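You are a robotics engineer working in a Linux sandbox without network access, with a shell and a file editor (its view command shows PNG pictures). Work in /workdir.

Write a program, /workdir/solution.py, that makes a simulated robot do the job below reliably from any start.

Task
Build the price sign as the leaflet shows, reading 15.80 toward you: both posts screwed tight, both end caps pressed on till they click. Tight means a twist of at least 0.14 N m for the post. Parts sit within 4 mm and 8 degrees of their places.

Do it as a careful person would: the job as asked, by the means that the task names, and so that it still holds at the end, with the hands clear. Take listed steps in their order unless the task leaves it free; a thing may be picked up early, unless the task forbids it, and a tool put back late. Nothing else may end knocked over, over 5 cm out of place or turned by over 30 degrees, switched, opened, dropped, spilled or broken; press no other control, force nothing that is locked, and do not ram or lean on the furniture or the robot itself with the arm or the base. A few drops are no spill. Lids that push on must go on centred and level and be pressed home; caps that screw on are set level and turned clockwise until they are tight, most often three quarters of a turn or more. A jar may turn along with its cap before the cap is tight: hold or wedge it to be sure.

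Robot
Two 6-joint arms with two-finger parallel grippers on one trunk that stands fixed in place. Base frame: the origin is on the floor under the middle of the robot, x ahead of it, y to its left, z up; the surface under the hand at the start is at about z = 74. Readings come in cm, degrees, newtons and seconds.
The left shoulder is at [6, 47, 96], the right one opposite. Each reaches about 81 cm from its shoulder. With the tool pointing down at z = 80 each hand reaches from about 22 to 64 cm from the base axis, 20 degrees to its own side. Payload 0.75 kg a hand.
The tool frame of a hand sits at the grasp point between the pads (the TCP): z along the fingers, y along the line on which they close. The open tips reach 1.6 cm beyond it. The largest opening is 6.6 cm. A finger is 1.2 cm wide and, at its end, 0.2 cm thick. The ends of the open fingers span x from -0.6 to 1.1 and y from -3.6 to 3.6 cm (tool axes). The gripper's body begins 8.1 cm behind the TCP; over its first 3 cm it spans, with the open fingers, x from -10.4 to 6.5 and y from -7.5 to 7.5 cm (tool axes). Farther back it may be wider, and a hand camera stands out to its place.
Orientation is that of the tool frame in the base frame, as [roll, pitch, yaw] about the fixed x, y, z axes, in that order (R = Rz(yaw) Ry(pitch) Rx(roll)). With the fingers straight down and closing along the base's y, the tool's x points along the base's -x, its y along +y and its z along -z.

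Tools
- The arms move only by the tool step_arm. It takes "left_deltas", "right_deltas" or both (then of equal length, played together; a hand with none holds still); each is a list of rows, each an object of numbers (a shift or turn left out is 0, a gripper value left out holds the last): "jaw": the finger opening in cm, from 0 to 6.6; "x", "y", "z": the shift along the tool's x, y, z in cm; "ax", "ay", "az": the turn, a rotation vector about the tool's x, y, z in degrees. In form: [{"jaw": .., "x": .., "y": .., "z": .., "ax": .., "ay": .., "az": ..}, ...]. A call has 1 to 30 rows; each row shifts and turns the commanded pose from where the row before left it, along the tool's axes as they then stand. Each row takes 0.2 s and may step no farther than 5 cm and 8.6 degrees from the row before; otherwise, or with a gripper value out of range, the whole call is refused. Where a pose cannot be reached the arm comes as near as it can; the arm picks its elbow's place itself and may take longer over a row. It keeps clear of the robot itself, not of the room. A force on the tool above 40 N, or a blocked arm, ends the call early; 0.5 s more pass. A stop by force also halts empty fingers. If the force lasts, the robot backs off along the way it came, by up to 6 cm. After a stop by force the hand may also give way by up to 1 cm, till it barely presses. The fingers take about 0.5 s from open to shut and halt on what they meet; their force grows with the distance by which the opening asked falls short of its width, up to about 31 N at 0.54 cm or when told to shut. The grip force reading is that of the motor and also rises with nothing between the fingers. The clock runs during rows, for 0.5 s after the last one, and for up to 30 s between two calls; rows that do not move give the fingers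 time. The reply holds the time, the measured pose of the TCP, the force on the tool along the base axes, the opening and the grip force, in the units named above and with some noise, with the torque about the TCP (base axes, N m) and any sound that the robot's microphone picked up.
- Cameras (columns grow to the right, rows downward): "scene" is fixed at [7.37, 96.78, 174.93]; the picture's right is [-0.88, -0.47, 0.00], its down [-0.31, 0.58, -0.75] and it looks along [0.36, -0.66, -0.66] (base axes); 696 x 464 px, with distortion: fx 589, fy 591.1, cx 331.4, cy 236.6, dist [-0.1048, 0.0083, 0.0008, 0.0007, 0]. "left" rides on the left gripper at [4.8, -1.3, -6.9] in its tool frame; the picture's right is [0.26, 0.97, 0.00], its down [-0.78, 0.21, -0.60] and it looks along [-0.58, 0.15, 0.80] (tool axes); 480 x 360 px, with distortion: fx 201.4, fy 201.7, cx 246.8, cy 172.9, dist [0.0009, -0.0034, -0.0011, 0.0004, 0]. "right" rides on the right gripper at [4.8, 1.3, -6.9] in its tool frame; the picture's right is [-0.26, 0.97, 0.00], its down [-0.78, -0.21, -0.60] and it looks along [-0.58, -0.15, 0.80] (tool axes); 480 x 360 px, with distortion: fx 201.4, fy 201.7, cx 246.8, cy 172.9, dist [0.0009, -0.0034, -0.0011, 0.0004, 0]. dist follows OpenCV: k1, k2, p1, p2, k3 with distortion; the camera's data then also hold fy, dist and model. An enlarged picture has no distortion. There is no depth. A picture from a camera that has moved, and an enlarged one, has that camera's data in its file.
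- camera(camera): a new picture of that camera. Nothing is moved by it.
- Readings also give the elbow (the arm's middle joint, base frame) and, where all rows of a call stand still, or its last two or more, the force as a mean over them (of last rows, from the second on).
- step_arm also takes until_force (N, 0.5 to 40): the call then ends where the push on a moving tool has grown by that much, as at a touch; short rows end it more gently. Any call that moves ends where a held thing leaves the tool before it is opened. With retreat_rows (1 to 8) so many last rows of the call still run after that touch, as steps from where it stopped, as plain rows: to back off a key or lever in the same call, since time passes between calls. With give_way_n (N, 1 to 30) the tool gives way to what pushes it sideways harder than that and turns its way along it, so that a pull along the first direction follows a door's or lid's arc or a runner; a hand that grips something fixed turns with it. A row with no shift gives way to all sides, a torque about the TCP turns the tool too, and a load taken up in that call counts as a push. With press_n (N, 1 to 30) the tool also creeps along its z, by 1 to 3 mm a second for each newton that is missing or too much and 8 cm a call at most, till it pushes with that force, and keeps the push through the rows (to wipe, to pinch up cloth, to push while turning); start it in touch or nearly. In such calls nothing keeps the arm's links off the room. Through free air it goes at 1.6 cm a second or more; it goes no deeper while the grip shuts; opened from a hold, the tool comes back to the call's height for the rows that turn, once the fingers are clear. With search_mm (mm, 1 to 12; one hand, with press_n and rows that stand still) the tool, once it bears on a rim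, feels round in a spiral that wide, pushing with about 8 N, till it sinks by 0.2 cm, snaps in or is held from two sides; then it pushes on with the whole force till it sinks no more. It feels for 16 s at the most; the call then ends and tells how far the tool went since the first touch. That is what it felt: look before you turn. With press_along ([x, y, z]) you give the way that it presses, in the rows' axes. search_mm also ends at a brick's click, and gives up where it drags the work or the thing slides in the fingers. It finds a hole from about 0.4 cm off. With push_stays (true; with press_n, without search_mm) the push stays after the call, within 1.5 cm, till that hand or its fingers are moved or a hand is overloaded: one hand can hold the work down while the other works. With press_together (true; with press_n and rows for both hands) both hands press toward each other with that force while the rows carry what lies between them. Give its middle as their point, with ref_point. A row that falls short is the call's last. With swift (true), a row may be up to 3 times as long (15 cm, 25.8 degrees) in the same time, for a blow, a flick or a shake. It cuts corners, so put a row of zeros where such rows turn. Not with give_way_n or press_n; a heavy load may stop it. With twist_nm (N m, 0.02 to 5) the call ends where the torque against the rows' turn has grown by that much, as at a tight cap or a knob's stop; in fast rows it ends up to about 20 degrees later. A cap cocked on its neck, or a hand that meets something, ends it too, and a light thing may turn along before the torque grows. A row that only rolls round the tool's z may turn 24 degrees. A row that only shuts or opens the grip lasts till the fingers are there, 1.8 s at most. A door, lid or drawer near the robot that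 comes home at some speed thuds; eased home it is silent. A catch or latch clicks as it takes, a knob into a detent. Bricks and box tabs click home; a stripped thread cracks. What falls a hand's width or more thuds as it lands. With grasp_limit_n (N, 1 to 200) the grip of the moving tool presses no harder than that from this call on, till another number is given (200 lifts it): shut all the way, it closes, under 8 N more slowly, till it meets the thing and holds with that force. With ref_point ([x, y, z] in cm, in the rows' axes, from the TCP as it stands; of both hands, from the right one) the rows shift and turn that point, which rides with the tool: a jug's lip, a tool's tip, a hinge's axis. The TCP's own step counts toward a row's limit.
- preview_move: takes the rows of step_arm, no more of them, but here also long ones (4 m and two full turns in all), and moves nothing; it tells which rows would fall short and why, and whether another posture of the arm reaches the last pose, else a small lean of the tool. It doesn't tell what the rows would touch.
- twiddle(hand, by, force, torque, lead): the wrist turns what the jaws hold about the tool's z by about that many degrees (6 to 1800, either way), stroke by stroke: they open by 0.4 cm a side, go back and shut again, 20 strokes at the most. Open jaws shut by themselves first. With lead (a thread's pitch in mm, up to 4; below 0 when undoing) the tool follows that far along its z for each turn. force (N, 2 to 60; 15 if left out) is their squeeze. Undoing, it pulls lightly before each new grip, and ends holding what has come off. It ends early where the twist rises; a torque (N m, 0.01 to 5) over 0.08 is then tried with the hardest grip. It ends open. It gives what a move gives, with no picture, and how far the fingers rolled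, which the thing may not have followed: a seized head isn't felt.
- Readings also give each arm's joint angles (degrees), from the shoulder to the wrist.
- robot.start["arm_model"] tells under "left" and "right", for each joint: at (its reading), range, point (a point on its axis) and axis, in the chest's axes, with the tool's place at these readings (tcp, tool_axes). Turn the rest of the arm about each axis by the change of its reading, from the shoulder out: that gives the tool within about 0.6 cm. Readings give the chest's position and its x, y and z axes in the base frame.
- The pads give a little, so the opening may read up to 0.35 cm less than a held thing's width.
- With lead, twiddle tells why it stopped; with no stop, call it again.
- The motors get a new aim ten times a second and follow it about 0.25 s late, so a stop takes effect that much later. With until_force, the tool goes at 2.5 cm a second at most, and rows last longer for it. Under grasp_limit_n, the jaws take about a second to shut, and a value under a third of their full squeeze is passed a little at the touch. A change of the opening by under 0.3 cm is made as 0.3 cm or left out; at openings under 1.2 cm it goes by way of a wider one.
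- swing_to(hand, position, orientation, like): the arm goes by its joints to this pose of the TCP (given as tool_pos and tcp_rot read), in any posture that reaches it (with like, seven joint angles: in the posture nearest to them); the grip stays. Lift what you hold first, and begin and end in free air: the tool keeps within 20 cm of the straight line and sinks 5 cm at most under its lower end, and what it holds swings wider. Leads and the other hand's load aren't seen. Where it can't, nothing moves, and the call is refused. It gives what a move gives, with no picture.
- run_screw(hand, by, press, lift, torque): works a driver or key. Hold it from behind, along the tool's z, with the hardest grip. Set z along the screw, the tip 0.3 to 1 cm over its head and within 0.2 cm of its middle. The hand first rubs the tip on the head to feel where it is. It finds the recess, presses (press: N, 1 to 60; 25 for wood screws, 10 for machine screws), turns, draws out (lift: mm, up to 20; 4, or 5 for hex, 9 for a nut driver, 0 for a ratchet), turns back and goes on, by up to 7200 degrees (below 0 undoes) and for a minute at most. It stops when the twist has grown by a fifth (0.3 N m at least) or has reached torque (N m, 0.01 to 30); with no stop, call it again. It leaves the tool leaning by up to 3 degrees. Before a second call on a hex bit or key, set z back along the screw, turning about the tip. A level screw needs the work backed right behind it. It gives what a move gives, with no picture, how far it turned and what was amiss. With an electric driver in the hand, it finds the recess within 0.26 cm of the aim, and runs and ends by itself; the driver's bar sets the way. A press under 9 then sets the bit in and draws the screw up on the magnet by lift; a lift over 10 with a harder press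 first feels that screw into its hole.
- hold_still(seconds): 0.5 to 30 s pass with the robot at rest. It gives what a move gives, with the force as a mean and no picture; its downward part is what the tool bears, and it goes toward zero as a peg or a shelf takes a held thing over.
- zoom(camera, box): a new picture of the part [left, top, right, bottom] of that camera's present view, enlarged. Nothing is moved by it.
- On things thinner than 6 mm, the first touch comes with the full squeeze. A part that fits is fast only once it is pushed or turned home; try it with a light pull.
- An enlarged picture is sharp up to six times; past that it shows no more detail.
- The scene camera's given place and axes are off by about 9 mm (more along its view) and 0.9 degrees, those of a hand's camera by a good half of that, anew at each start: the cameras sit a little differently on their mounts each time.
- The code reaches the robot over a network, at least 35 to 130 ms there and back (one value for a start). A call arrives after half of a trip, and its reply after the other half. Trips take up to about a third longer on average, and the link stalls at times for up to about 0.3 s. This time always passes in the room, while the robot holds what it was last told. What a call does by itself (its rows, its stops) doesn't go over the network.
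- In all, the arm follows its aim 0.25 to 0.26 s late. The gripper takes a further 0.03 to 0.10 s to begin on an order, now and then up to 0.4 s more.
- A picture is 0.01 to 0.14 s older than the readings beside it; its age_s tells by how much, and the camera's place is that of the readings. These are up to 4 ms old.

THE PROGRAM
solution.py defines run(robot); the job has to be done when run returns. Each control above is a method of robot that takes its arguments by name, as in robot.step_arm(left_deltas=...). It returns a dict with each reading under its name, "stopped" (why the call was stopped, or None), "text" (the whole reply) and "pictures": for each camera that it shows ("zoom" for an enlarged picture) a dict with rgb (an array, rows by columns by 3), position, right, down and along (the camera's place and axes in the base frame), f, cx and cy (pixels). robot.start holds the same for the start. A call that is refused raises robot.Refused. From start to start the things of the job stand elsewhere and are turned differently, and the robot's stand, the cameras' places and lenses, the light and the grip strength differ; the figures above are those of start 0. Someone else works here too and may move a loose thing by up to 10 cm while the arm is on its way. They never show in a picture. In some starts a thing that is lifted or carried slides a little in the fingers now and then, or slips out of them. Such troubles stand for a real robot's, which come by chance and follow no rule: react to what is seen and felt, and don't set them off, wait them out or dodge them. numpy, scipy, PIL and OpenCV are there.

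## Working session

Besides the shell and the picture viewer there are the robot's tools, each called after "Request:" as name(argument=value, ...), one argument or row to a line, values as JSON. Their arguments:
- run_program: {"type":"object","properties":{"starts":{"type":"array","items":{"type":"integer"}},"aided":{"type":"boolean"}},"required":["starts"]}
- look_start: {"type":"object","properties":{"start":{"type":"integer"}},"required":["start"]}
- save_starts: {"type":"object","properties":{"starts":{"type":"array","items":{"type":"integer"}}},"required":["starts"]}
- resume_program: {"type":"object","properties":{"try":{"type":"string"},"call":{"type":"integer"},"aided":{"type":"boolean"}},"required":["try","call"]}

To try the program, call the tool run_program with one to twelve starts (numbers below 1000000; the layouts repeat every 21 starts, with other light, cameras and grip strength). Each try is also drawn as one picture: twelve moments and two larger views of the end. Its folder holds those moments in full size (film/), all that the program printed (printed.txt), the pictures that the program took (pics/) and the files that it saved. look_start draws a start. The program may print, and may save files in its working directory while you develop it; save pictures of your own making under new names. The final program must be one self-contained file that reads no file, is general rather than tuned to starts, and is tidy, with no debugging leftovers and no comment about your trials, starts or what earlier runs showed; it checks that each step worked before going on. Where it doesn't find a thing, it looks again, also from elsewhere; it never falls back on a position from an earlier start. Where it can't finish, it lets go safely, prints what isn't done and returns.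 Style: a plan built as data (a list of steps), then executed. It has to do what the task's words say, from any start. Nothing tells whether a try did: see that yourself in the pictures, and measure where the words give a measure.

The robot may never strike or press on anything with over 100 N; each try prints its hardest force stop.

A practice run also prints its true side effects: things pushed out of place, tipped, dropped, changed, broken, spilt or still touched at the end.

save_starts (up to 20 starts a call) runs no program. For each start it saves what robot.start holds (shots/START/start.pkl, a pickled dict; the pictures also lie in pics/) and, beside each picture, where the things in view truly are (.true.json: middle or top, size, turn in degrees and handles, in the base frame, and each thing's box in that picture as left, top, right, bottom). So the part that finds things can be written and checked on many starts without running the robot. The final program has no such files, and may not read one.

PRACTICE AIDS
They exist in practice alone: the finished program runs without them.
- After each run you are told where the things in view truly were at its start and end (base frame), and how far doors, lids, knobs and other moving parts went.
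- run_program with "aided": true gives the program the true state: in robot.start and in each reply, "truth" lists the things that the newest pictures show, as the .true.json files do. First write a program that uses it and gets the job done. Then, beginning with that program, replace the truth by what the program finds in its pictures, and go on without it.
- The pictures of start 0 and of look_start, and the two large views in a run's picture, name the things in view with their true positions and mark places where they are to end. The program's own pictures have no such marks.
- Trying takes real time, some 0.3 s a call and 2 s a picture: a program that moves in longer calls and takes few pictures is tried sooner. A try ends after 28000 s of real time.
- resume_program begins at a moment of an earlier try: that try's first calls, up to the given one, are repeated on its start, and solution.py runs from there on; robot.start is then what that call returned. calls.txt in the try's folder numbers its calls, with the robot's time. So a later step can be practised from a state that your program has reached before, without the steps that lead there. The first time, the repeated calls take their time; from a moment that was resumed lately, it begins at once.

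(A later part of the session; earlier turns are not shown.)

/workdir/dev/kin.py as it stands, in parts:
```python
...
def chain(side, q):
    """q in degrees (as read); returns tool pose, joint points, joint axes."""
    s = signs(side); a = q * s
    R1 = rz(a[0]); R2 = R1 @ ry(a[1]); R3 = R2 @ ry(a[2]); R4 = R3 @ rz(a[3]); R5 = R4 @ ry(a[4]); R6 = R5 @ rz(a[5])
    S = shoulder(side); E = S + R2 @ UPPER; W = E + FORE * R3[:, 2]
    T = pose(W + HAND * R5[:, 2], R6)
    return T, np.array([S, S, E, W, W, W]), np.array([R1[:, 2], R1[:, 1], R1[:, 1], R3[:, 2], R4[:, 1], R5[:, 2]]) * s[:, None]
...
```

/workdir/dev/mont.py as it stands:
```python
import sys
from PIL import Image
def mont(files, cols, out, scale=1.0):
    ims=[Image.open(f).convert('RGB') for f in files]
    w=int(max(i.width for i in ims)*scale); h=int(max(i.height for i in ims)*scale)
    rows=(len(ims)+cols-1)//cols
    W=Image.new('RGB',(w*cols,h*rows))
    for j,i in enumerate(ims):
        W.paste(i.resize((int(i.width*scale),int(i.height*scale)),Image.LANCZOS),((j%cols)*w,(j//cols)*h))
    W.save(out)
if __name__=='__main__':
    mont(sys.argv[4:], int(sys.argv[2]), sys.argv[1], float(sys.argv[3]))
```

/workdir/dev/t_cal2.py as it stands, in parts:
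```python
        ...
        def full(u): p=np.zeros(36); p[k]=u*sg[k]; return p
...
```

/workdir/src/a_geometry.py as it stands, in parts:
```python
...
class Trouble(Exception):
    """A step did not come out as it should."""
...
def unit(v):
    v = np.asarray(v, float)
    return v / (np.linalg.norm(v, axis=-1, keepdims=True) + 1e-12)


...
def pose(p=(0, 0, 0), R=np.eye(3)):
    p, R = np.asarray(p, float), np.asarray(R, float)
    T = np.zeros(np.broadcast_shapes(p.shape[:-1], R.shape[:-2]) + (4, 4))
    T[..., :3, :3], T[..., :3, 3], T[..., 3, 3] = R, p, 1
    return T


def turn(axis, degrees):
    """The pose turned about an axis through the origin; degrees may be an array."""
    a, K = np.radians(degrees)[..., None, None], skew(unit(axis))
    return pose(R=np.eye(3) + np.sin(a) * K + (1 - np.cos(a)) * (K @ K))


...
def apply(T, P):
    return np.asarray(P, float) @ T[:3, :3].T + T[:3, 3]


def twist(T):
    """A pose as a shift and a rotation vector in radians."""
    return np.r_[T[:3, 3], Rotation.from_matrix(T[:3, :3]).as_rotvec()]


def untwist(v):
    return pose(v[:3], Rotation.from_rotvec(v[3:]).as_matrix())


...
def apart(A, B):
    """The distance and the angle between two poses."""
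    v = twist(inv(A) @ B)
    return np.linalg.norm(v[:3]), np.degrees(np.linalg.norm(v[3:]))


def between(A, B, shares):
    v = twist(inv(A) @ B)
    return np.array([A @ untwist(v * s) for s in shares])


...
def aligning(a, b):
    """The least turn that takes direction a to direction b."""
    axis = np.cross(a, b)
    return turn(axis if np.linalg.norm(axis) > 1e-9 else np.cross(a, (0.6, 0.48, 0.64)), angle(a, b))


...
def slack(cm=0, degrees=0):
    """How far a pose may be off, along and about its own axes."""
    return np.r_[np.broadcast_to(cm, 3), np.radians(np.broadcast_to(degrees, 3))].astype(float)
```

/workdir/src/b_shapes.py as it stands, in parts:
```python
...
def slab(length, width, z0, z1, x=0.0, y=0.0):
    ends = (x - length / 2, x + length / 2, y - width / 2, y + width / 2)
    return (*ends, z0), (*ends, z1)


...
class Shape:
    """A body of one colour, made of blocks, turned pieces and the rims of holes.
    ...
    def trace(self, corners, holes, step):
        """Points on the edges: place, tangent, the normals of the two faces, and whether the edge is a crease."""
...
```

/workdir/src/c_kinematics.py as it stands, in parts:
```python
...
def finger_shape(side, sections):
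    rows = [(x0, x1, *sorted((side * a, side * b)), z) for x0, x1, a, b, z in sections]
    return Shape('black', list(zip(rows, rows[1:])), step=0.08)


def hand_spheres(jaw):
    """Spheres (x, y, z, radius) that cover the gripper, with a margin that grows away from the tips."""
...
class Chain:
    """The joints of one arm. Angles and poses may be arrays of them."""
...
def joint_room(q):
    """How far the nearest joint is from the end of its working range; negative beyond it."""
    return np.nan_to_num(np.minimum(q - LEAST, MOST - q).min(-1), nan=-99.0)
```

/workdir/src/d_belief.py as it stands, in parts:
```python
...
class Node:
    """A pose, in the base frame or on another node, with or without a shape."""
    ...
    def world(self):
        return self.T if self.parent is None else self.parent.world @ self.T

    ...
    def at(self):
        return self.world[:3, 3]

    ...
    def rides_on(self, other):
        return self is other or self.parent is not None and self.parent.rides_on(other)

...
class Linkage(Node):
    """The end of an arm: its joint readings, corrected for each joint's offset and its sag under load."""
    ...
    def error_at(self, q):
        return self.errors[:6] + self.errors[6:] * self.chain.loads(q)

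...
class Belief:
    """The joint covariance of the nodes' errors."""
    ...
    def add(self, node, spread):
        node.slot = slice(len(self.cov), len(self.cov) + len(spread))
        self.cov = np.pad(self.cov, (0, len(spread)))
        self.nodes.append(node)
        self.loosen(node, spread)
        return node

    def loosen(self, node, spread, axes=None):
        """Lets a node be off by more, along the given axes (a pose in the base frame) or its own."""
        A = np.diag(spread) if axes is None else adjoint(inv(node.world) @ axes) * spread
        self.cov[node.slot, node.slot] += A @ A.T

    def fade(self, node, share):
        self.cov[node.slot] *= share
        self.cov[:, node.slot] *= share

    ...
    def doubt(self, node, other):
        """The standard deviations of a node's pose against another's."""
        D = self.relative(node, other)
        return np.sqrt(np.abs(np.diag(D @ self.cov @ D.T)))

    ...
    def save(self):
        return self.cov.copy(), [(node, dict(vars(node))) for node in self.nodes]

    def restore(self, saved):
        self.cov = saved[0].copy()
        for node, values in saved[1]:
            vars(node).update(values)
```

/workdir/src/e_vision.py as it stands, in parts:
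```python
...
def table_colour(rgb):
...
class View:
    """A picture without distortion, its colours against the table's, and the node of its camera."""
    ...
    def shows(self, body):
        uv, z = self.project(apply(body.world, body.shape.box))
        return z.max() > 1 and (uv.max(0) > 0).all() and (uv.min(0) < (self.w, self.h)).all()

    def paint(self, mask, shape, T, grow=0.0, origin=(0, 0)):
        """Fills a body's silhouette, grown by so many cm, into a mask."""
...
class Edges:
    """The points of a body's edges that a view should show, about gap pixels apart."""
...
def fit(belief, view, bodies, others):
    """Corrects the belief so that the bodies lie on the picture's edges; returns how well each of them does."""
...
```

```bash
cd /workdir/src; cat > f_arm.py <<'E'
from e_vision import *
# ---------------------------------------------------------------- moving an arm

PLAY = slack(0.08, 0.25)


def camera_pose(picture):
    axes = np.c_[picture['right'], picture['down'], picture['along']]
    return pose(picture['position'], Rotation.from_matrix(axes).as_matrix())


class Arm:
    """One arm: its nodes in the belief, its readings and its motion."""

    def __init__(self, robot, belief, side):
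        self.robot, self.belief, self.side, self.chain = robot, belief, side, Chain(side)
        self.mount = belief.add(Node('shoulder', pose(self.chain.shoulder)), slack(0.3, 0.25))
        self.linkage = belief.add(Linkage(self.chain, self.mount), [1.3] * 6 + [0, 0.06, 0.1, 0, 0.3, 0])
        self.tool = belief.add(Node('tool', shape=PALM, parent=self.linkage), PLAY)
        self.fingers = [Node('finger', shape=finger_shape(s, FINGER), parent=self.tool) for s in (-1, 1)]
        self.tips = [Node('tip', shape=finger_shape(s, FINGER[-2:]), parent=self.tool) for s in (-1, 1)]
        self.limbs = [Node('limb', shape=LIMB), Node('limb', shape=LIMB), Node('pedestal', self.mount.T, PEDESTAL)]
        self.bodies = [self.tool, *self.fingers, *self.limbs]
        self.held = self.measured = None
        self.read(robot.start)
        self.aim, self.bias = self.q, np.zeros((2, 6))
        mounting = inv(self.measured) @ camera_pose(robot.start['pictures'][side])
        self.camera = belief.add(Node(side, mounting, parent=self.tool), slack(0.5, 0.5))

    def read(self, reply):
        R = Rotation.from_euler('xyz', reply[self.side + '_tcp_rot'], degrees=True).as_matrix()
        T = pose(reply[self.side + '_tool_pos'], R)
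        if self.measured is not None:
            distance, turned = apart(self.measured, T)
            kept = np.exp(-distance / 25 - turned / 60)
            self.tool.T = untwist(kept * twist(self.tool.T))
            self.belief.fade(self.tool, kept)
            self.belief.loosen(self.tool, PLAY * np.sqrt(1 - kept ** 2))
        rounded, exact = np.delete(reply[self.side + '_joint angles'], 2), self.chain.solve(T)
        self.measured, self.q = T, exact if np.abs(exact - rounded).max() < 1 else rounded
        self.jaw, self.force = reply[self.side + '_gripper_width'], np.array(reply[self.side + '_ft_force'])
        self.linkage.read(self.q)
        for s, finger, tip in zip((-1, 1), self.fingers, self.tips):
            finger.T = tip.T = pose(s * self.jaw / 2 * Y)
        upper, fore = self.frames(self.q)[:2]
        self.limbs[0].T, self.limbs[1].T = upper @ aligning(Z, UPPER_ARM), fore

    def frames(self, q):
        """Where the upper arm, the forearm and the tool truly are at these readings."""
        upper, fore, _, tool = self.chain.frames(q + self.linkage.error_at(q))
        mount = self.mount.T @ pose(-self.chain.shoulder)
        return mount @ upper, mount @ fore, mount @ tool @ self.tool.T

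    def solve(self, T):
        """The readings at which the tool truly has this pose."""
        q = self.chain.solve(pose(self.chain.shoulder) @ inv(self.mount.T) @ T @ inv(self.tool.T))
        return q - self.linkage.error_at(q)

    def lags(self, q):
        """By how much the command has to lead a joint against gravity and friction: going down, and going up."""
        loads = self.chain.loads(q)
        sag = -loads * (0, 0.14, 0.09, 0, 0.1, 0)
        friction = (0.14, 0.25, 0.2, 0.15, 0.18, 0.17) + np.abs(loads) * (0, 0.085, 0.045, 0, 0, 0)
        return np.array([sag - friction, sag + friction]) + self.bias

    def rows(self, aims):
        rows, A = [], self.chain.tool(self.aim)
        for B in self.chain.tool(np.array(aims)):
            distance, turned = apart(A, B)
            count = int(max(distance / 4.8, turned / 8.4)) + 1
            for C in between(A, B, np.arange(1, count + 1) / count):
                v = twist(inv(A) @ C)
                rows.append(dict(zip(('x', 'y', 'z', 'ax', 'ay', 'az'), map(float, np.r_[v[:3], np.degrees(v[3:])]))))
                A = C
        return rows

    def call(self, control, **arguments):
        reply = getattr(self.robot, control)(**arguments)
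        self.read(reply)
        return reply

    def step(self, rows, **options):
        return self.call('step_arm', **{self.side + '_deltas': rows}, **options)

    def send(self, aims, jaw=None):
        rows = self.rows(aims)
        if jaw is not None:
            rows[0]['jaw'] = float(jaw)
        for i in range(0, len(rows), 30):
            stopped = self.step(rows[i:i + 30])['stopped']
            if stopped:
                self.anchor()
                raise Trouble(f'the {self.side} arm was stopped: {stopped}')
        self.aim = aims[-1]

    def anchor(self):
        """Gives the arm an absolute command where it stands, so that later rows start from a known pose."""
        self.aim = self.q + self.lags(self.q).mean(0)
        T = self.chain.tool(self.aim)
        self.call('swing_to', hand=self.side, position=T[:3, 3].tolist(), like=np.insert(self.aim, 2, 0).tolist(),
                  orientation=Rotation.from_matrix(T[:3, :3]).as_euler('xyz', degrees=True).tolist())

    def aims_for(self, path):
        aims, lag = [], self.aim - self.q
        for before, q in zip([self.q, *path], path):
            down, up = self.lags(q)
            lag = np.where(q - before > 0.01, up, np.where(q - before < -0.01, down, lag))
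            aims.append(q + lag)
        return aims

    def paced(self, waypoints, pace):
        """A path through joint waypoints in steps of at most pace cm, slower at both ends."""
        fine = np.vstack([np.linspace(a, b, 20, endpoint=False) for a, b in zip([self.q, *waypoints], waypoints)]
                         + [waypoints[-1]])
        T = self.chain.tool(fine)
        D = inv(T[:-1]) @ T[1:]
        turned = np.degrees(np.arccos(np.clip((np.trace(D, axis1=1, axis2=2) - 2) / 2, -1, 1)))
        cost = np.max([np.linalg.norm(D[:, :3, 3], axis=1) / pace, turned / 6.5, np.abs(np.diff(fine, axis=0)).max(1) / 8], 0)
        clock = np.r_[0, np.cumsum(cost + 1e-9)]
        count = int(clock[-1]) + 2
        speed = np.minimum(np.minimum(np.arange(1, count + 1), np.arange(count, 0, -1)), 2.0)
        ticks = np.cumsum(speed) / speed.sum() * clock[-1]
        return np.stack([np.interp(ticks, clock, column) for column in fine.T], 1)

    def follow(self, waypoints, pace=3.5, jaw=None):
        path = self.paced(waypoints, pace)
        self.send(self.aims_for(path), jaw)
        return path

    def line(self, T, start=None):
        """Joint waypoints along a straight line of the tool."""
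        start = self.tool.world if start is None else start
        distance, turned = apart(start, T)
        count = int(max(distance / 1.5, turned / 6)) + 1
        return self.solve(between(start, T, np.arange(1, count + 1) / count))

    def glide(self, T, pace=1.2):
        waypoints = self.line(T)
        if joint_room(waypoints).min() < -4 or np.abs(np.diff([self.q, *waypoints], axis=0)).max() > 40:
            raise Trouble(f'the {self.side} arm cannot go straight there')
        self.follow(waypoints, pace)

    def grip(self, jaw, **options):
        self.step([{'jaw': float(jaw)}], **options)
E
cat > g_cell.py <<'E'
from f_arm import *
from scipy.sparse.csgraph import shortest_path
# ---------------------------------------------------------------- the workplace: looking and finding a way

ON_TABLE = np.array([1, 1, 0, 0, 0, 1])


class Cell:
    """The robot and the things on the table."""

    def __init__(self, robot):
        self.robot, self.belief, self.things = robot, Belief(), []
        self.lenses = robot.start['pictures']
        self.scene = self.belief.add(Node('scene', camera_pose(self.lenses['scene'])), slack((0.7, 0.7, 1.2), 0.9))
        self.arms = self.left, self.right = [Arm(robot, self.belief, side) for side in ('left', 'right')]
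        self.random = np.random.default_rng(0)

    def other(self, arm):
        return self.right if arm is self.left else self.left

    def bodies_of(self, *nodes):
        return [body for body in self.things if any(body.rides_on(node) for node in nodes)]

    def picture(self, camera, point=None, radius=0.0, fingers_hide=True):
        """A view from a camera: all of it, or enlarged to so many cm round a point."""
        lens = self.lenses[camera.name]
        size = np.array(lens['rgb'].shape[1::-1], float)
        middle, half = size / 2, size / 2
        if point is not None:
            p = apply(inv(camera.world), point)
            ray = p[:2] / max(p[2], 1)
            middle = lens['f'] * ray * (1 + lens['dist'][0] * (ray @ ray)) + (lens['cx'], lens['cy'])
            half = half * np.clip(radius * lens['f'] / max(p[2], 1) / half[1], 1 / 6, 1)
            middle = middle.clip(half, size - half)
        box = np.r_[middle - half, middle + half].tolist()
        shot = self.robot.zoom(camera=camera.name, box=box)['pictures']['zoom']
        view = View(shot['rgb'] / table_colour(shot['rgb']), shot['f'], (shot['cx'], shot['cy']), camera)
        for arm in self.arms:
            own = camera is arm.camera
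            for body in (arm.fingers if fingers_hide else ()) if own else arm.bodies:
                if view.shows(body):
                    view.paint(view.blind, body.shape, body.world, 0.1 if own else 0.8)
        return view

    def take_in(self, view, bodies=None):
        """Fits the things in a view; returns how well each agrees. Those that don't are left out of the fit."""
        others = [body for body in self.things if view.shows(body)]
        bodies = [body for body in others if bodies is None or body in bodies]
        before = self.belief.save()
        marks = fit(self.belief, view, bodies, others)
        if any(mark < 0.4 for mark in marks.values()):
            self.belief.restore(before)
            trusted = [body for body, mark in marks.items() if mark >= 0.4]
            if 2 * len(trusted) >= len(marks):
                marks.update(fit(self.belief, view, trusted, others))
        return marks

    def look(self, camera, point=None, radius=0.0, bodies=None):
        return self.take_in(self.picture(camera, point, radius), bodies)

    def clearance(self, arm, q, jaw, load=None, skip=()):
        """For each posture, the least gap of the arm (and of load, points in the tool's frame) to anything."""
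        q = np.atleast_2d(q)
        upper, fore, tool = arm.frames(q)
        hand = hand_spheres(jaw)
        if load is not None:
            hand = np.vstack([hand, np.c_[load, np.full(len(load), 0.2)]])
        limb = np.linspace(6, 30, 7)[:, None] * Z
        P = np.concatenate([points @ T[:, :3, :3].transpose(0, 2, 1) + T[:, None, :3, 3]
                            for T, points in ((tool, hand[:, :3]), (fore, limb))], 1)
        radii = np.r_[hand[:, 3], np.full(len(limb), 4.0)]
        gaps = (P[..., 2] - radii - TABLE).min(1)
        low, high = (P - radii[:, None]).min(1) - 3, (P + radii[:, None]).max(1) + 3
        for body in self.things + self.other(arm).bodies + arm.limbs[2:]:
            if body.rides_on(arm.tool) or any(body.rides_on(node) for node in skip):
                continue
            W, shape = body.world, body.shape
            corners = apply(W, shape.box)
            near = np.flatnonzero((low < corners.max(0)).all(1) & (high > corners.min(0)).all(1))
            local = apply(inv(W), P[near])
            i, j = np.nonzero((np.abs(local - shape.middle) - (shape.high - shape.middle)).max(2) < radii + 3)
            if len(i):
                np.minimum.at(gaps, near[i], shape.distance(local[i, j]) - radii[j])
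        return np.minimum(gaps, 3.0)

    def load_of(self, arm):
        if arm.held is None:
            return None
        return apply(inv(arm.tool.world) @ arm.held.world, arm.held.shape.skin)

    def route(self, arm, goal, jaw):
        """Joint waypoints to a posture that keep clear of everything."""
        load = self.load_of(arm)
        ends = np.array([arm.q, goal])
        least = np.minimum(self.clearance(arm, ends, jaw, load) - 0.25, 1.5)
        mixed = [arm.q + (goal - arm.q) * share for share in (0, 0.5, 1)]
        stops = [q + (0, -up, bend, 0, 0, 0) for q in mixed for up, bend in ((6, 0), (14, 0), (25, 10), (45, 30))]
        stops += [mixed[k % 3] + (0, -25, 15, 0, 0, 0) + self.random.normal(size=6) * (20, 15, 20, 30, 25, 50) for k in range(40)]
        stops = np.clip(stops, LEAST, MOST)
        stops = np.vstack([ends, stops[self.clearance(arm, stops, jaw, load) > 2]])
        spans = np.linalg.norm((stops[:, None] - stops) * (1, 1, 0.8, 0.4, 0.4, 0.25), axis=2)
        lengths, checked = spans + 5, set()
        while True:
            before = shortest_path(lengths, indices=0, return_predecessors=True)[1]
            if before[1] < 0:
                raise Trouble(f'the {arm.side} arm finds no free way')
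            way = [1]
            while way[0]:
                way.insert(0, before[way[0]])
            legs = [leg for leg in zip(way, way[1:]) if leg not in checked]
            if not legs:
                return stops[way[1:]]
            for a, b in legs:
                qs = np.linspace(stops[a], stops[b], int(spans[a, b] / 1.2) + 3)
                away = np.linalg.norm((qs[:, None] - ends) * (1, 1, 0.8, 0.4, 0.4, 0.25), axis=2)
                checked.add((a, b))
                if (self.clearance(arm, qs, jaw, load) < np.minimum((least + 0.15 * away).min(1), 1.5)).any():
                    lengths[a, b] = lengths[b, a] = 0

    def go(self, arm, goal, jaw=None):
        """Takes an arm to a posture; jaw is the opening to take on the way."""
        waypoints = self.route(arm, goal, arm.jaw if jaw is None else max(arm.jaw, jaw))
        return arm.follow(waypoints, 3.5 if arm.held is None else 2.5, jaw)
E
cat > ../dev/dbg.py <<'E'
"""development helpers: logging, overlays, truth"""
import sys, pickle, os, time
sys.path.insert(0,'/workdir/src')
from g_cell import *
from PIL import Image
np.set_printoptions(precision=2,suppress=True,linewidth=200)
LOG=[None]
def log(*a):
    if LOG[0] is None: LOG[0]=open('log.txt','a')
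    print(*a,file=LOG[0],flush=True)
def overlay(view, bodies, others=None, k=2, gain=190):
    img=np.clip((view.raw.clip(0)**0.75)*gain,0,255).astype(np.uint8)
    img=cv2.resize(img,None,fx=k,fy=k,interpolation=cv2.INTER_CUBIC)
    if view.blind.any():
        cs,_=cv2.findContours(cv2.resize(view.blind,None,fx=k,fy=k,interpolation=cv2.INTER_NEAREST),cv2.RETR_LIST,cv2.CHAIN_APPROX_SIMPLE)
        cv2.drawContours(img,cs,-1,(90,90,255),1)
    bodies=[b for b in bodies if view.shows(b)]
    for b in bodies:
        p=Edges(view,b,bodies if others is None else others,gap=5,most=2000)
        for uv,o in zip(p.uv,p.outer):
            x,y=(uv+0.5)*k-0.5
            cv2.circle(img,(int(round(x*8)),int(round(y*8))),8,(0,255,0) if o else (0,255,255),-1,cv2.LINE_AA,3)
    return img
def sheet(imgs, cols, out='/tmp/m.png', scale=1):
    h=max(i.shape[0] for i in imgs); w=max(i.shape[1] for i in imgs); rows=(len(imgs)+cols-1)//cols
    W=np.zeros((h*rows,w*cols,3),np.uint8)
    for j,i in enumerate(imgs): W[(j//cols)*h:(j//cols)*h+i.shape[0],(j%cols)*w:(j%cols)*w+i.shape[1]]=i
    if scale!=1: W=cv2.resize(W,None,fx=scale,fy=scale,interpolation=cv2.INTER_AREA)
    Image.fromarray(W).save(out)
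class Spy:
    """wraps the robot: counts calls, keeps the last reply"""
    def __init__(s,robot): s.robot=robot; s.start=robot.start; s.Refused=robot.Refused; s.n=0; s.last=robot.start; s.truth={}
    def __getattr__(s,name):
        f=getattr(s.robot,name)
        def g(**kw):
            s.n+=1; r=f(**kw); s.last=r
            if r.get('truth'): s.truth=r['truth']
            if r.get('stopped') or name in ('twiddle',) or 'press_n' in kw or 'heard' in r.get('text','') or r.get('sound'):
                log(f'  [{s.n} {name}]', {k:v for k,v in kw.items() if 'deltas' not in k}, r.get('stopped'), '|', [l for l in r['text'].split('\n') if not l.startswith(('left_','right_','chest'))])
            return r
        return g
NV=[0]
def instrument(cls):
    old=cls.take_in
    def take_in(self,view,bodies=None):
        t=time.time(); marks=old(self,view,bodies); NV[0]+=1
        os.makedirs('v',exist_ok=True)
        Image.fromarray(overlay(view,self.things,k=1)).save(f'v/{NV[0]:03d}.jpg',quality=90)
        log(f'  v{NV[0]:03d} [{self.robot.n}] {view.camera.name} f{view.f:.0f} %.1fs'%(time.time()-t),' '.join(f'{b.name}:{m:.2f}' for b,m in marks.items()))
        return marks
    cls.take_in=take_in
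E
cd /workdir; python3 - <<'E'
import pickle
s=pickle.load(open('shots/4/start.pkl','rb')); print(s.keys()); print({k:(v if k!='rgb' else v.shape) for k,v in s['pictures']['left'].items()})
import json; print(open('shots/4/pics/000_scene.true.json').read()[:600])
E
```

```text
dict_keys(['stopped', 'text', 'time_s', 'left_tool_pos', 'left_tcp_rot', 'left_ft_force', 'left_torque', 'left_gripper_width', 'left_finger_force', 'left_joint angles', 'left_elbow', 'right_tool_pos', 'right_tcp_rot', 'right_ft_force', 'right_torque', 'right_gripper_width', 'right_finger_force', 'right_joint angles', 'right_elbow', 'chest position', 'chest axes', 'pictures', 'arm_model'])
{'position': array([ 29.59,   7.61, 109.73]), 'right': array([-0.2547,  0.967 ,  0.0133]), 'down': array([0.7801, 0.1973, 0.5938]), 'along': array([ 0.5715,  0.1616, -0.8045]), 'f': 201.4, 'cx': 246.8, 'cy': 172.9, 'fy': 201.7, 'dist': array([ 0.0009, -0.0034, -0.0011,  0.0004,  0.    ]), 'model': 'radial', 'age_s': 0.041, 'rgb': (360, 480, 3)}
{"time_s": 0.0, "things": [{"name": "sign frame", "centre": [42.3, -8.5, 79.5], "size": [29.0, 2.8, 11.1], "yaw": -7.0, "tilt": 0, "foot_top_z": [74.0, 85.1], "box": [370, 166, 476, 253]}, {"name": "figure one tile", "centre": [46.5, 31.9, 77.6], "size": [3.6, 1.0, 6.2], "yaw": -90.0, "tilt": 0, "foot_top_z": [74.5, 80.7], "box": [310, 307, 324, 336]}, {"name": "figure five tile", "centre": [53.5, 42.7, 77.6], "size": [3.6, 1.0, 6.2], "yaw": -90.0, "tilt": 0, "foot_top_z": [74.5, 80.7], "box": [247, 329, 266, 360]}, {"name": "point tile", "centre": [46.5, 37.3, 77.6], "size": [3.6, 1.0, 6.2], 
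```

```bash
cd /workdir; cat > dev/layouts.py <<'E'
import json,glob
def layout(n):
    out={}
    for f in glob.glob(f'/workdir/shots/{n}/pics/*.true.json'):
        for t in json.load(open(f))['things']:
            L=out.setdefault(t['name'],[])
            if not any(u['centre']==t['centre'] for u in L): L.append(t)
    return out
if __name__=='__main__':
    names={}
    for n in range(20):
        L=layout(n); f=lambda k:' '.join('(%.0f,%.0f,%d)'%(t['centre'][0],t['centre'][1],t['yaw']) for t in L.get(k,[]))
        print(n,'card',f('offer card')[:-5],'F',f('sign frame'),'R',f('top rail'),'P',f('post'),'C',f('end cap'))
        for k,v in L.items(): names[k]=v[0]
    for k,v in names.items(): print(k,v['centre'],v['size'],v['yaw'],v['tilt'],v['foot_top_z'])
E
python3 dev/layouts.py
```

```text
0 card (64,-25 F (50,-29,-86) R (57,-29,-96) P (44,12,-101) (70,-23,-74) C (39,9,-174) (40,-13,108)
1 card (69,-20 F (49,-20,-68) R (60,-21,-85) P (46,44,-129) (50,2,-15) C (48,22,-46) (54,16,63)
2 card (69,-20 F (46,-30,-92) R (41,-8,-16) P (49,23,-95) (52,10,-91) C (55,20,157) (46,9,-51)
3 card (64,-35 F (36,-26,89) R (53,-38,101) P (39,10,97) (71,-19,44) C (46,13,-104) (50,-6,53)
4 card (59,-20 F (42,-8,-7) R (47,-33,-95) P (42,44,-59) (40,-21,-103) C (44,17,-119) (33,16,-36)
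5 card (64,-25 F (54,-31,-78) R (31,-10,79) P (45,17,160) (43,5,-19) C (51,11,6) (49,-5,-111)
6 card (69,-20 F (36,-11,-63) R (54,-20,-73) P (42,25,-158) (54,7,122) C (50,21,-98) (42,9,-180)
7 card (64,-20 F (35,-21,130) R (57,-26,-84) P (37,35,116) (48,-1,-25) C (71,24,-52) (47,14,52)
8 card (69,-20 F (55,-23,-84) R (63,-25,-92) P (47,39,-149) (44,-11,47) C (50,14,15) (57,4,-163)
9 card (59,-20 F (50,-27,89) R (32,-26,-75) P (43,23,-178) (38,16,10) C (39,37,-96) (46,4,-113)
10 card (64,-25 F (50,-25,-88) R (58,-25,100) P (32,17,114) (38,-10,55) C (44,9,26) (47,-5,51)
11 card (69,-20 F (57,-16,-90) R (61,-25,-89) P (69,32,82) (38,-17,-71) C (48,24,-43) (44,2,-168)
12 card (69,-20 F (52,-23,-90) R (61,-21,-76) P (56,11,-113) (41,-1,-127) C (39,34,-50) (47,-22,-80)
13 card (59,-20 F (34,-18,90) R (53,-24,-93) P (39,16,173) (43,-7,138) C (40,32,-167) (32,9,-67)
14 card (69,-20 F (50,-23,94) R (61,-23,-88) P (38,43,50) (48,3,63) C (48,17,159) (56,18,27)
15 card (59,-20 F (38,-24,-103) R (47,-21,-92) P (70,13,42) (35,6,10) C (40,19,157) (37,11,-16)
16 card (64,-35 F (35,-26,159) R (58,-43,87) P (59,12,176) (42,-1,-120) C (70,12,81) (47,-15,-7)
17 card (64,-25 F (42,-25,-64) R (57,-34,-97) P (65,39,-60) (40,0,37) C (44,22,56) (49,-9,60)
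18 card (59,-15 F (29,-13,-98) R (54,-20,-91) P (40,13,-51) (25,4,-117) C (45,23,-2) (47,-5,160)
19 card (59,-15 F (33,-12,-153) R (51,-21,-94) P (34,32,58) (34,11,84) C (42,14,-156) (45,7,-118)
sign frame [32.9, -12.3, 79.5] [29.0, 2.8, 11.1] -153.0 0 [74.0, 85.1]
figure one tile [46.5, 36.9, 77.6] [3.6, 1.0, 6.2] -90.0 0 [74.5, 80.7]
figure five tile [53.5, 47.7, 77.6] [3.6, 1.0, 6.2] -90.0 0 [74.5, 80.7]
point tile [46.5, 42.3, 77.6] [3.6, 1.0, 6.2] -90.0 0 [74.5, 80.7]
figure eight tile [46.5, 53.1, 77.6] [3.6, 1.0, 6.2] -90.0 0 [74.5, 80.7]
figure zero tile [53.5, 53.1, 77.6] [3.6, 1.0, 6.2] -90.0 0 [74.5, 80.7]
top rail [50.8, -20.8, 75.4] [29.4, 2.8, 2.8] -94.0 0 [74.0, 76.8]
offer card [59.0, -15.0, 78.1] [18.0, 0.5, 7.5] -90.0 0 [74.4, 81.9]
post [34.3, 32.2, 75.2] [2.5, 2.5, 9.6] 58.0 90 [74.0, 76.5]
end cap [42.5, 14.2, 75.1] [2.2, 2.2, 2.2] -156.0 0 [74.0, 76.2]
figure nine tile [53.5, 36.9, 77.6] [3.6, 1.0, 6.2] -90.0 0 [74.5, 80.7]
figure three tile [46.5, 47.7, 77.6] [3.6, 1.0, 6.2] -90.0 0 [74.5, 80.7]
figure six tile [53.5, 42.3, 77.6] [3.6, 1.0, 6.2] -90.0 0 [74.5, 80.7]
sign base [55.0, 15.0, 75.2] [27.0, 10.0, 2.5] -90.0 0 [74.0, 76.5]
```

```bash
cd /workdir; cat > dev/exp.py <<'E'
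from dbg import *
from layouts import layout
def which_layout(robot):
    fr=[t for t in robot.start['truth'] if t['name'] in('sign frame','top rail')]
    for n in range(20):
        L=layout(n)
        if all(np.abs(np.array(L[t['name']][0]['centre'])-t['centre']).max()<0.3 for t in fr): return n,L
def from_truth(c,L):
    def add(name,shape,T,parent=None,sp=slack(0.1,0.5)*ON_TABLE):
        n=Node(name,T,shape,parent); c.things.append(n); setattr(c,name,n)
        if sp is not None: c.belief.add(n,sp)
        return n
    at=lambda p,yaw: pose((p[0],p[1],TABLE))@turn(Z,yaw)
    card=np.array(L['offer card'][0]['centre']); b=card+[-4,30,0]; tight=slack(0.02,0.05)*ON_TABLE
    base=add('base',BASE,at(b,-90),sp=tight)
    c.studs=[add('stud',STUD,pose((s*STUD_X,0,BASE_TOP)),base,None) for s in(-1,1)]
    rack=add('rack',RACK,at(b+[-5,30,0],-90),sp=tight)
    c.tiles={k:add('tile'+k,TILE,pose((x,y,RACK_TOP)),rack,slack((.03,.03,0),(0.5,0,0.3))) for k,(x,y) in zip('83.10569',RACK_SLOTS)}
    stand=add('stand',STAND,at(card,-90),sp=tight); add('card',CARD,pose((0,0,STAND_TOP)),stand,slack((.03,.05,0),(1.5,0,0.3)))
    for name,key,sh in(('frame','sign frame',FRAME),('rail','top rail',RAIL)): add(name,sh,at(L[key][0]['centre'],L[key][0]['yaw']))
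    c.caps=[add('cap',CAP,at(t['centre'],0)) for t in L['end cap']]
    c.posts=[add('post',POST,at(t['centre'],t['yaw'])@pose((-4.8,0,1.25))@turn(Y,90),sp=slack((0,.1,.1),(0.5,0,0))) for t in L['post']]
    add('leaflet',Shape('white',[slab(38,16,0,28)],step=3),at(b+[17,38,0],-102),sp=None)
PARK=np.array([-60,-45,140,0,70,0.])
def vantage(c,arm,point,dist,roll,tilt=(0,0)):
    """a posture whose camera sees point from dist away"""
    best=None
    out=unit(np.r_[(point-arm.chain.shoulder)[:2],0]); az=np.degrees(np.arctan2(out[1],out[0]))
    for lean in range(0,70,5):
        R=turn(np.cross(out,Z),lean+tilt[0])@turn(out,tilt[1])@turn(Z,az+roll)@DOWN
        cam=R@arm.camera.T; T=pose(point-cam[:3,3]-dist*(cam[:3,:3]@unit([0,-0.42,1])))@R
        q=arm.solve(T)
        if joint_room(q)>4 and c.clearance(arm,q,OPEN)[0]>2: return q
def calibrate(c,arm,points,save=None):
    for i,(dist,roll,tilt) in enumerate(((36,0,(0,0)),(28,80,(0,15)),(28,-80,(10,-15)),(22,150,(-10,0)),(22,0,(25,0)),(22,-140,(0,10)))):
        q=vantage(c,arm,points[i%len(points)],dist,roll,tilt)
        if q is None: log('no vantage',i); continue
        c.go(arm,q,OPEN); bodies=[b for b in c.things if b.name not in('leaflet','card','stand')]
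        if i==0:
            for w in (6.6,2.0):
                arm.grip(w); v=c.picture(arm.camera,apply(arm.tool.world,TIP),2.0+w/4,fingers_hide=False)
                m=fit(c.belief,v,arm.tips,arm.fingers[:0]); log('tips',w,list(m.values()),twist(arm.camera.T)[:3])
                Image.fromarray(overlay(v,arm.tips,k=1)).save(f'tips_{arm.side}{w}.png')
            arm.grip(OPEN)
        c.look(arm.camera,bodies=bodies)
        log('  q err',arm.linkage.errors[:6],'cam',arm.camera.T[:3,3],'play',twist(arm.tool.T)*[1,1,1,57,57,57],'doubt',c.belief.doubt(arm.tool,c.base)*[1,1,1,57,57,57])
def keep(c,view,store,tag):
    store.append(dict(tag=tag,raw=view.raw.astype(np.float16),f=view.f,centre=view.centre,T=view.camera.world,blind=view.blind,things=[(b.name,b.world) for b in c.things]))
LAG=[]
def watch_lag():
    old=Arm.follow
    def follow(s,w,*a,**k):
        q0=s.q; p=old(s,w,*a,**k); LAG.append((s.side,q0,np.array(p),s.aim.copy(),s.q.copy(),s.held is not None)); return p
    Arm.follow=follow
E
cat > solution.py <<'E'
import sys; sys.path.insert(0,'/workdir/dev')
from exp import *
def run(robot):
    store=[]
    try: go(Spy(robot),store)
    finally: pickle.dump(store,open('views.pkl','wb')); pickle.dump(LAG,open('lag.pkl','wb'))
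def go(robot,store):
    instrument(Cell); watch_lag()
    c=Cell(robot); n,L=which_layout(robot); from_truth(c,L)
    for arm in c.arms:
        q0=arm.q; arm.anchor(); log('anchor',arm.q-q0,arm.aim-arm.q)
    c.go(c.right,PARK)
    calibrate(c,c.left,[(c.rack.at+c.base.at)/2,c.rack.at,c.base.at+[0,8,0]])
    A=c.left
    for tag,p,dist,roll,tilt,rad in (('rack',c.rack.at+[-3,8,1],14,90,(0,0),0),('rack',c.rack.at+[-3,-8,1],14,-90,(0,0),0),('rack',c.rack.at+[0,0,3],22,180,(10,0),0),('leaflet',c.leaflet.at+[-3,0,12],42,180,(25,0),0),('leaflet',c.leaflet.at+[-3,0,12],42,90,(15,20),0),('cap',c.caps[0].at+Z,14,90,(20,0),2.5),('post',c.posts[0].middle,15,90,(20,0),6),('stud',c.studs[0].at,15,180,(20,0),2.5)):
        q=vantage(c,A,p,dist,roll,tilt)
        if q is None: log('none',tag); continue
        c.go(A,q); v=c.picture(A.camera); c.take_in(v,[b for b in c.things if b.name!='leaflet']); keep(c,v,store,tag)
        if rad: keep(c,c.picture(A.camera,p,rad),store,tag+'z')
    c.go(A,PARK); A=c.right
    calibrate(c,A,[(c.frame.at+c.rail.at)/2,c.frame.at,c.rail.at])
    F,Rl=c.frame.world,c.rail.world
    for tag,p,dist,roll,tilt,rad in [('frame',apply(F,(x,0,3)),17,r,(0,0),5) for x,r in((-7,90),(7,90),(-7,-90),(7,-90))]+[('frame',apply(F,(0,0,3)),24,r,(15,0),0) for r in(0,180)]+[('rail',apply(Rl,(x,0,2)),16,r,(0,0),4) for x,r in((-11,90),(11,-90),(0,180))]+[('card',c.card.middle,20,r,(20,0),0) for r in(180,90)]:
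        q=vantage(c,A,p,dist,roll,tilt)
        if q is None: log('none',tag); continue
        c.go(A,q); v=c.picture(A.camera); c.take_in(v,[b for b in c.things if b.name!='leaflet']); keep(c,v,store,tag)
        if rad: keep(c,c.picture(A.camera,p,rad),store,tag+'z')
    c.go(A,PARK)
    v=c.picture(c.scene); c.take_in(v,[b for b in c.things if b.name!='leaflet']); keep(c,v,store,'scene'); keep(c,c.picture(c.scene,c.leaflet.middle,24),store,'scenez')
    # drag
    A=c.left; stud=c.studs[0]; out=unit(np.r_[(stud.at-A.chain.shoulder)[:2],0]); az=np.degrees(np.arctan2(out[1],out[0]))
    R=turn(np.cross(out,Z),10)@turn(Z,az)@DOWN
    G=lambda: pose(stud.at+0.3*Z)@R@pose(-TIP)
    c.go(A,A.solve(G()@pose(-5*Z)),3.0); c.look(A.camera,stud.at,7); A.glide(G()@pose(-1.5*Z)); c.look(A.camera,stud.at,4)
    A.glide(G()); log('at stud',twist(inv(G())@A.tool.world)); A.grip(0); log('jaw',A.jaw,robot.last['left_finger_force']); c.look(A.camera,stud.at,4)
    T=A.tool.world
    for i in range(1,5):
        A.glide(pose((-3*i,0,0))@T); log('drag',A.tool.at-T[:3,3],A.force,A.jaw)
    A.grip(3); A.glide(A.tool.world@pose(-5*Z)); c.picture(c.scene)
E
```

```text
(no output)
```

Request:
run_program(
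  starts=[15],
  aided=true,
)

```text
start 15: the program crashed; ended at 184 s after 88 calls; force stops 0; side effects: none; picture: runs/013_start15/film.png
truly, at the start (base frame, cm): sign frame middle [38.1, -23.9, 79.5], turned -103.0 degrees; figure one tile middle [46.5, 31.9, 77.6], turned -90.0 degrees; figure five tile middle [53.5, 42.7, 77.6], turned -90.0 degrees; point tile middle [46.5, 37.3, 77.6], turned -90.0 degrees; figure eight tile middle [46.5, 48.1, 77.6], turned -90.0 degrees; figure zero tile middle [53.5, 48.1, 77.6], turned -90.0 degrees; top rail middle [46.8, -20.6, 75.4], turned -92.0 degrees; offer card middle [59.0, -20.0, 78.1], turned -90.0 degrees; post middle [69.8, 12.6, 75.2], turned 42.0 degrees; post middle [35.1, 5.6, 75.2], turned 10.0 degrees; end cap middle [40.4, 18.8, 75.1], turned 157.0 degrees; end cap middle [36.7, 10.9, 75.1], turned -16.0 degrees; sign base middle [55.0, 10.0, 75.2], turned -90.0 degrees
truly, at the end (base frame, cm): sign frame middle [38.1, -23.9, 79.5], turned -103.0 degrees; figure one tile middle [46.5, 31.9, 77.6], turned -90.0 degrees; figure five tile middle [53.5, 42.7, 77.6], turned -90.0 degrees; figure zero tile middle [53.5, 48.1, 77.6], turned -90.0 degrees; top rail middle [46.8, -20.6, 75.4], turned -92.0 degrees; offer card middle [59.0, -20.0, 78.1], turned -90.0 degrees; post middle [69.8, 12.6, 75.2], turned 42.0 degrees; post middle [35.1, 5.6, 75.2], turned 10.0 degrees; end cap middle [40.4, 18.8, 75.1], turned 157.0 degrees; end cap middle [36.7, 10.9, 75.1], turned -16.0 degrees; sign base middle [50.3, 10.8, 75.2], turned -70.0 degrees; figure nine tile middle [53.5, 31.9, 77.6], turned -90.0 degrees; figure six tile middle [53.5, 37.3, 77.6], turned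 -90.0 degrees
Traceback (most recent call last):
  File "solution.py", line 5, in run
    try: go(Spy(robot),store)
         ~~^^^^^^^^^^^^^^^^^^
  File "solution.py", line 38, in go
    A.glide(pose((-3*i,0,0))@T); log('drag',A.tool.at-T[:3,3],A.force,A.jaw)
    ~~~~~~~^^^^^^^^^^^^^^^^^^^^
  File "/workdir/src/f_arm.py", line 141, in glide
    self.follow(waypoints, pace)
    ~~~~~~~~~~~^^^^^^^^^^^^^^^^^
  File "/workdir/dev/exp.py", line 53, in follow
    q0=s.q; p=old(s,w,*a,**k); LAG.append((s.side,q0,np.array(p),s.aim.copy(),s.q.copy(),s.held is not None)); return p
              ~~~^^^^^^^^^^^^
  File "/workdir/src/f_arm.py", line 127, in follow
    self.send(self.aims_for(path), jaw)
    ~~~~~~~~~^^^^^^^^^^^^^^^^^^^^^^^^^^
  File "/workdir/src/f_arm.py", line 93, in send
    raise Trouble(f'the {self.side} arm was stopped: {stopped}')
a_geometry.Trouble: the left arm was stopped: stopped in row 5 (left hand): the held thing left the tool; the commanded pose is now the measured one
```

```bash
cd /workdir/runs/013_start15; cut -c1-260 log.txt; rm -f /tmp/m.png; python3 ../../dev/mont.py /tmp/m.png 3 0.9 tips_left6.6.png tips_left2.0.png v/001.jpg v/004.jpg $(ls v/*.jpg | tail -2)
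```

```text
anchor [-0.01 -0.02  0.03  0.   -0.01  0.09] [ 0.01 -0.99 -0.41 -0.    0.01 -0.09]
anchor [-0.    0.03 -0.09 -0.    0.06 -0.  ] [ 0.   -1.18 -0.3   0.   -0.06  0.  ]
tips 6.6 [0.5710580956126103, 0.7013952717758142] [ 4.8  -1.77 -6.66]
tips 2.0 [0.9329722019342276, 0.7824475575338962] [ 4.84 -1.77 -6.63]
  v001 [10] left f197 0.6s base:0.94 stud:0.36 stud:0.44 rack:0.82 tile8:0.73 tile3:1.00 tile.:1.00 tile1:1.00 tile0:0.72 tile5:0.88 tile6:0.82 tile9:0.93 frame:0.92 rail:0.96 cap:1.00 post:0.81 post:0.89
  q err [-0.55 -0.72  0.04  2.32 -0.24  0.92] cam [ 4.85 -1.75 -6.63] play [ 0.01 -0.    0.    0.08 -0.03 -0.03] doubt [0.11 0.1  0.06 0.34 0.39 0.3 ]
  v002 [12] left f197 0.1s rack:0.85 tile8:0.71 tile3:0.86 tile.:0.99 tile1:1.00 tile0:0.71 tile5:0.75 tile6:0.79 tile9:0.92
  q err [-0.65 -0.65  0.12  2.61 -0.32  0.85] cam [ 4.84 -1.79 -6.62] play [ 0.09  0.01  0.03 -0.09  0.05 -0.06] doubt [0.07 0.09 0.07 0.3  0.26 0.33]
  v003 [15] left f197 0.1s base:0.88 stud:0.55 rack:1.00 tile1:0.75 tile9:0.41 frame:0.63 rail:0.66 cap:1.00 post:0.81
  q err [-1.03 -0.58  0.41  2.92 -1.22  0.47] cam [ 4.83 -1.79 -6.67] play [ 0.15 -0.07 -0.08  0.01 -0.03  0.14] doubt [0.05 0.06 0.07 0.2  0.19 0.3 ]
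  v004 [18] left f197 0.1s base:0.97 stud:0.91 rack:0.74 tile8:0.95 tile3:0.89 tile.:0.95 tile1:0.95 tile9:0.91 cap:1.00 cap:1.00
  q err [-1.01 -0.62  0.42  2.91 -1.23  0.56] cam [ 4.83 -1.79 -6.67] play [ 0.04  0.01 -0.   -0.04  0.03 -0.18] doubt [0.05 0.05 0.06 0.22 0.22 0.29]
  v005 [20] left f197 0.2s base:0.73 stud:0.75 rack:0.57 tile8:1.00 tile3:1.00 tile.:0.97 tile1:0.95 tile0:0.70 tile5:0.92 tile6:0.98
  q err [-1.08 -0.63  0.91  2.99 -1.46  0.53] cam [ 4.84 -1.78 -6.68] play [ 0.09  0.07 -0.04  0.02  0.02  0.01] doubt [0.05 0.04 0.04 0.17 0.2  0.29]
  v006 [22] left f197 0.2s base:0.98 stud:1.00 stud:0.56 rack:0.28 tile1:0.91 tile9:0.97 cap:1.00 cap:1.00 post:0.72
  q err [-1.23 -0.82  0.86  3.1  -1.32  0.37] cam [ 4.86 -1.78 -6.67] play [-0.01  0.03  0.05 -0.01 -0.34 -0.14] doubt [0.04 0.04 0.04 0.15 0.19 0.28]
  v007 [25] left f197 0.1s rack:0.59 tile8:0.94 tile0:0.88
  v008 [28] left f197 0.4s base:0.58 stud:0.59 rack:0.14 tile.:1.00 tile1:0.92 tile6:0.99 tile9:0.97 stand:0.79 card:0.76 frame:0.77 rail:0.43 cap:1.00 cap:0.88 post:0.90 post:0.88
none rack
none leaflet
  v009 [31] left f197 0.1s rack:0.82 tile8:0.76 tile3:0.74 tile.:0.74 tile1:0.89 tile0:0.90 tile5:0.88 tile6:0.91 tile9:0.98
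  v010 [33] left f197 0.2s base:0.59 rack:0.89 tile1:0.93 tile5:0.75 tile6:0.85 tile9:0.75 cap:0.95 post:0.97
none post
none stud
tips 6.6 [0.8258836112531943, 0.5346514598786599] [ 4.61  1.76 -7.64]
tips 2.0 [0.8062830622480763, 0.6266121439617859] [ 4.6   1.73 -7.66]
  v011 [42] right f197 0.2s base:0.94 frame:0.81 rail:0.98 post:0.85 post:0.95
  q err [-0.14 -0.57 -0.15 -0.44  1.29 -1.14] cam [ 4.6   1.72 -7.67] play [-0.   -0.01 -0.01 -0.01  0.05 -0.04] doubt [0.12 0.22 0.18 0.44 0.35 0.25]
  v012 [44] right f197 0.2s rack:0.81 frame:0.87 rail:0.99 cap:0.82 cap:0.89 post:0.82
  q err [ 0.02 -0.34 -0.5  -0.86  1.25 -0.82] cam [ 4.6   1.65 -7.71] play [ 0.05 -0.02  0.01 -0.11  0.16 -0.02] doubt [0.11 0.1  0.12 0.28 0.23 0.23]
  v013 [46] right f197 0.1s frame:0.71 rail:0.83
  q err [ 0.53 -0.   -0.71 -0.97  0.87 -0.33] cam [ 4.58  1.68 -7.73] play [ 0.08 -0.02 -0.02 -0.01  0.09 -0.03] doubt [0.1  0.1  0.13 0.31 0.27 0.29]
  v014 [49] right f197 0.1s frame:0.62 rail:0.65 cap:0.65 post:0.76
  q err [ 0.41 -0.14 -0.53 -0.95  0.74 -0.4 ] cam [ 4.57  1.67 -7.76] play [ 0.11 -0.    0.01 -0.05  0.22  0.07] doubt [0.07 0.09 0.09 0.21 0.28 0.23]
  v015 [51] right f197 0.1s base:0.53 frame:0.45 rail:0.91 post:0.80 post:0.52
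  q err [ 0.44 -0.09 -0.07 -1.05  0.51 -0.28] cam [ 4.57  1.66 -7.77] play [ 0.05  0.07 -0.01 -0.25  0.11  0.16] doubt [0.07 0.1  0.08 0.19 0.18 0.22]
  v016 [53] right f197 0.1s frame:0.78 rail:0.81
  q err [ 0.38 -0.04 -0.11 -1.04  0.47 -0.33] cam [ 4.58  1.65 -7.77] play [-0.    0.04  0.03 -0.14 -0.04  0.02] doubt [0.09 0.07 0.09 0.25 0.24 0.26]
  v017 [56] right f197 0.2s base:0.69 stud:0.35 stand:0.38 card:0.07 frame:0.97 rail:0.82 cap:1.00 post:0.91
  v018 [59] right f197 0.2s rack:0.75 stand:0.79 frame:0.82 rail:1.00 cap:0.67 cap:0.80 post:0.81
  v019 [62] right f197 0.1s stand:0.63 card:0.65 frame:0.92 rail:0.95
  v020 [65] right f197 0.1s frame:0.87 rail:0.87
  v021 [68] right f197 0.2s base:1.00 stand:0.71 card:0.48 frame:0.73 rail:0.76 post:0.84 post:0.69
none frame
none rail
  v022 [70] right f197 0.1s stand:0.99 card:0.93 frame:0.48 rail:1.00
none rail
none card
  v023 [73] right f197 0.2s base:0.86 stud:0.47 rack:0.78 tile8:0.69 tile1:0.77 tile9:0.91 stand:0.85 card:0.86 rail:0.78 cap:0.77 cap:0.78 post:0.94 post:0.85
  v024 [75] scene f551 0.3s base:0.95 stud:0.43 stud:0.70 rack:0.84 tile8:0.53 tile1:0.87 tile0:0.47 stand:0.71 card:0.64 frame:0.78 rail:0.98 cap:0.88 cap:0.75 post:0.90 post:0.71
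  v025 [78] left f357 0.1s base:0.85 stud:0.68
  v026 [80] left f497 0.1s base:0.00 stud:0.77
at stud [-0.11  0.08 -0.39  0.   -0.   -0.01]
jaw 0.74 32.4
  v027 [83] left f451 0.0s base:0.00 stud:0.37
drag [-2.31  0.44  0.01] [ 24.4 -10.5  -8.2] 0.74
drag [-5.14  0.69 -0.  ] [22.4 -7.  -9.4] 0.74
drag [-8.09  0.69 -0.02] [21.1 -6.8 -9.2] 0.74
  [87 step_arm] {} stopped in row 5 (left hand): the held thing left the tool; the commanded pose is now the measured one | ['time_s: 182.8', "left joints allow a turn about the tool's z of: [180.0, -160.0]", 'stopped in row 5 (left hand): the held thing left 
```

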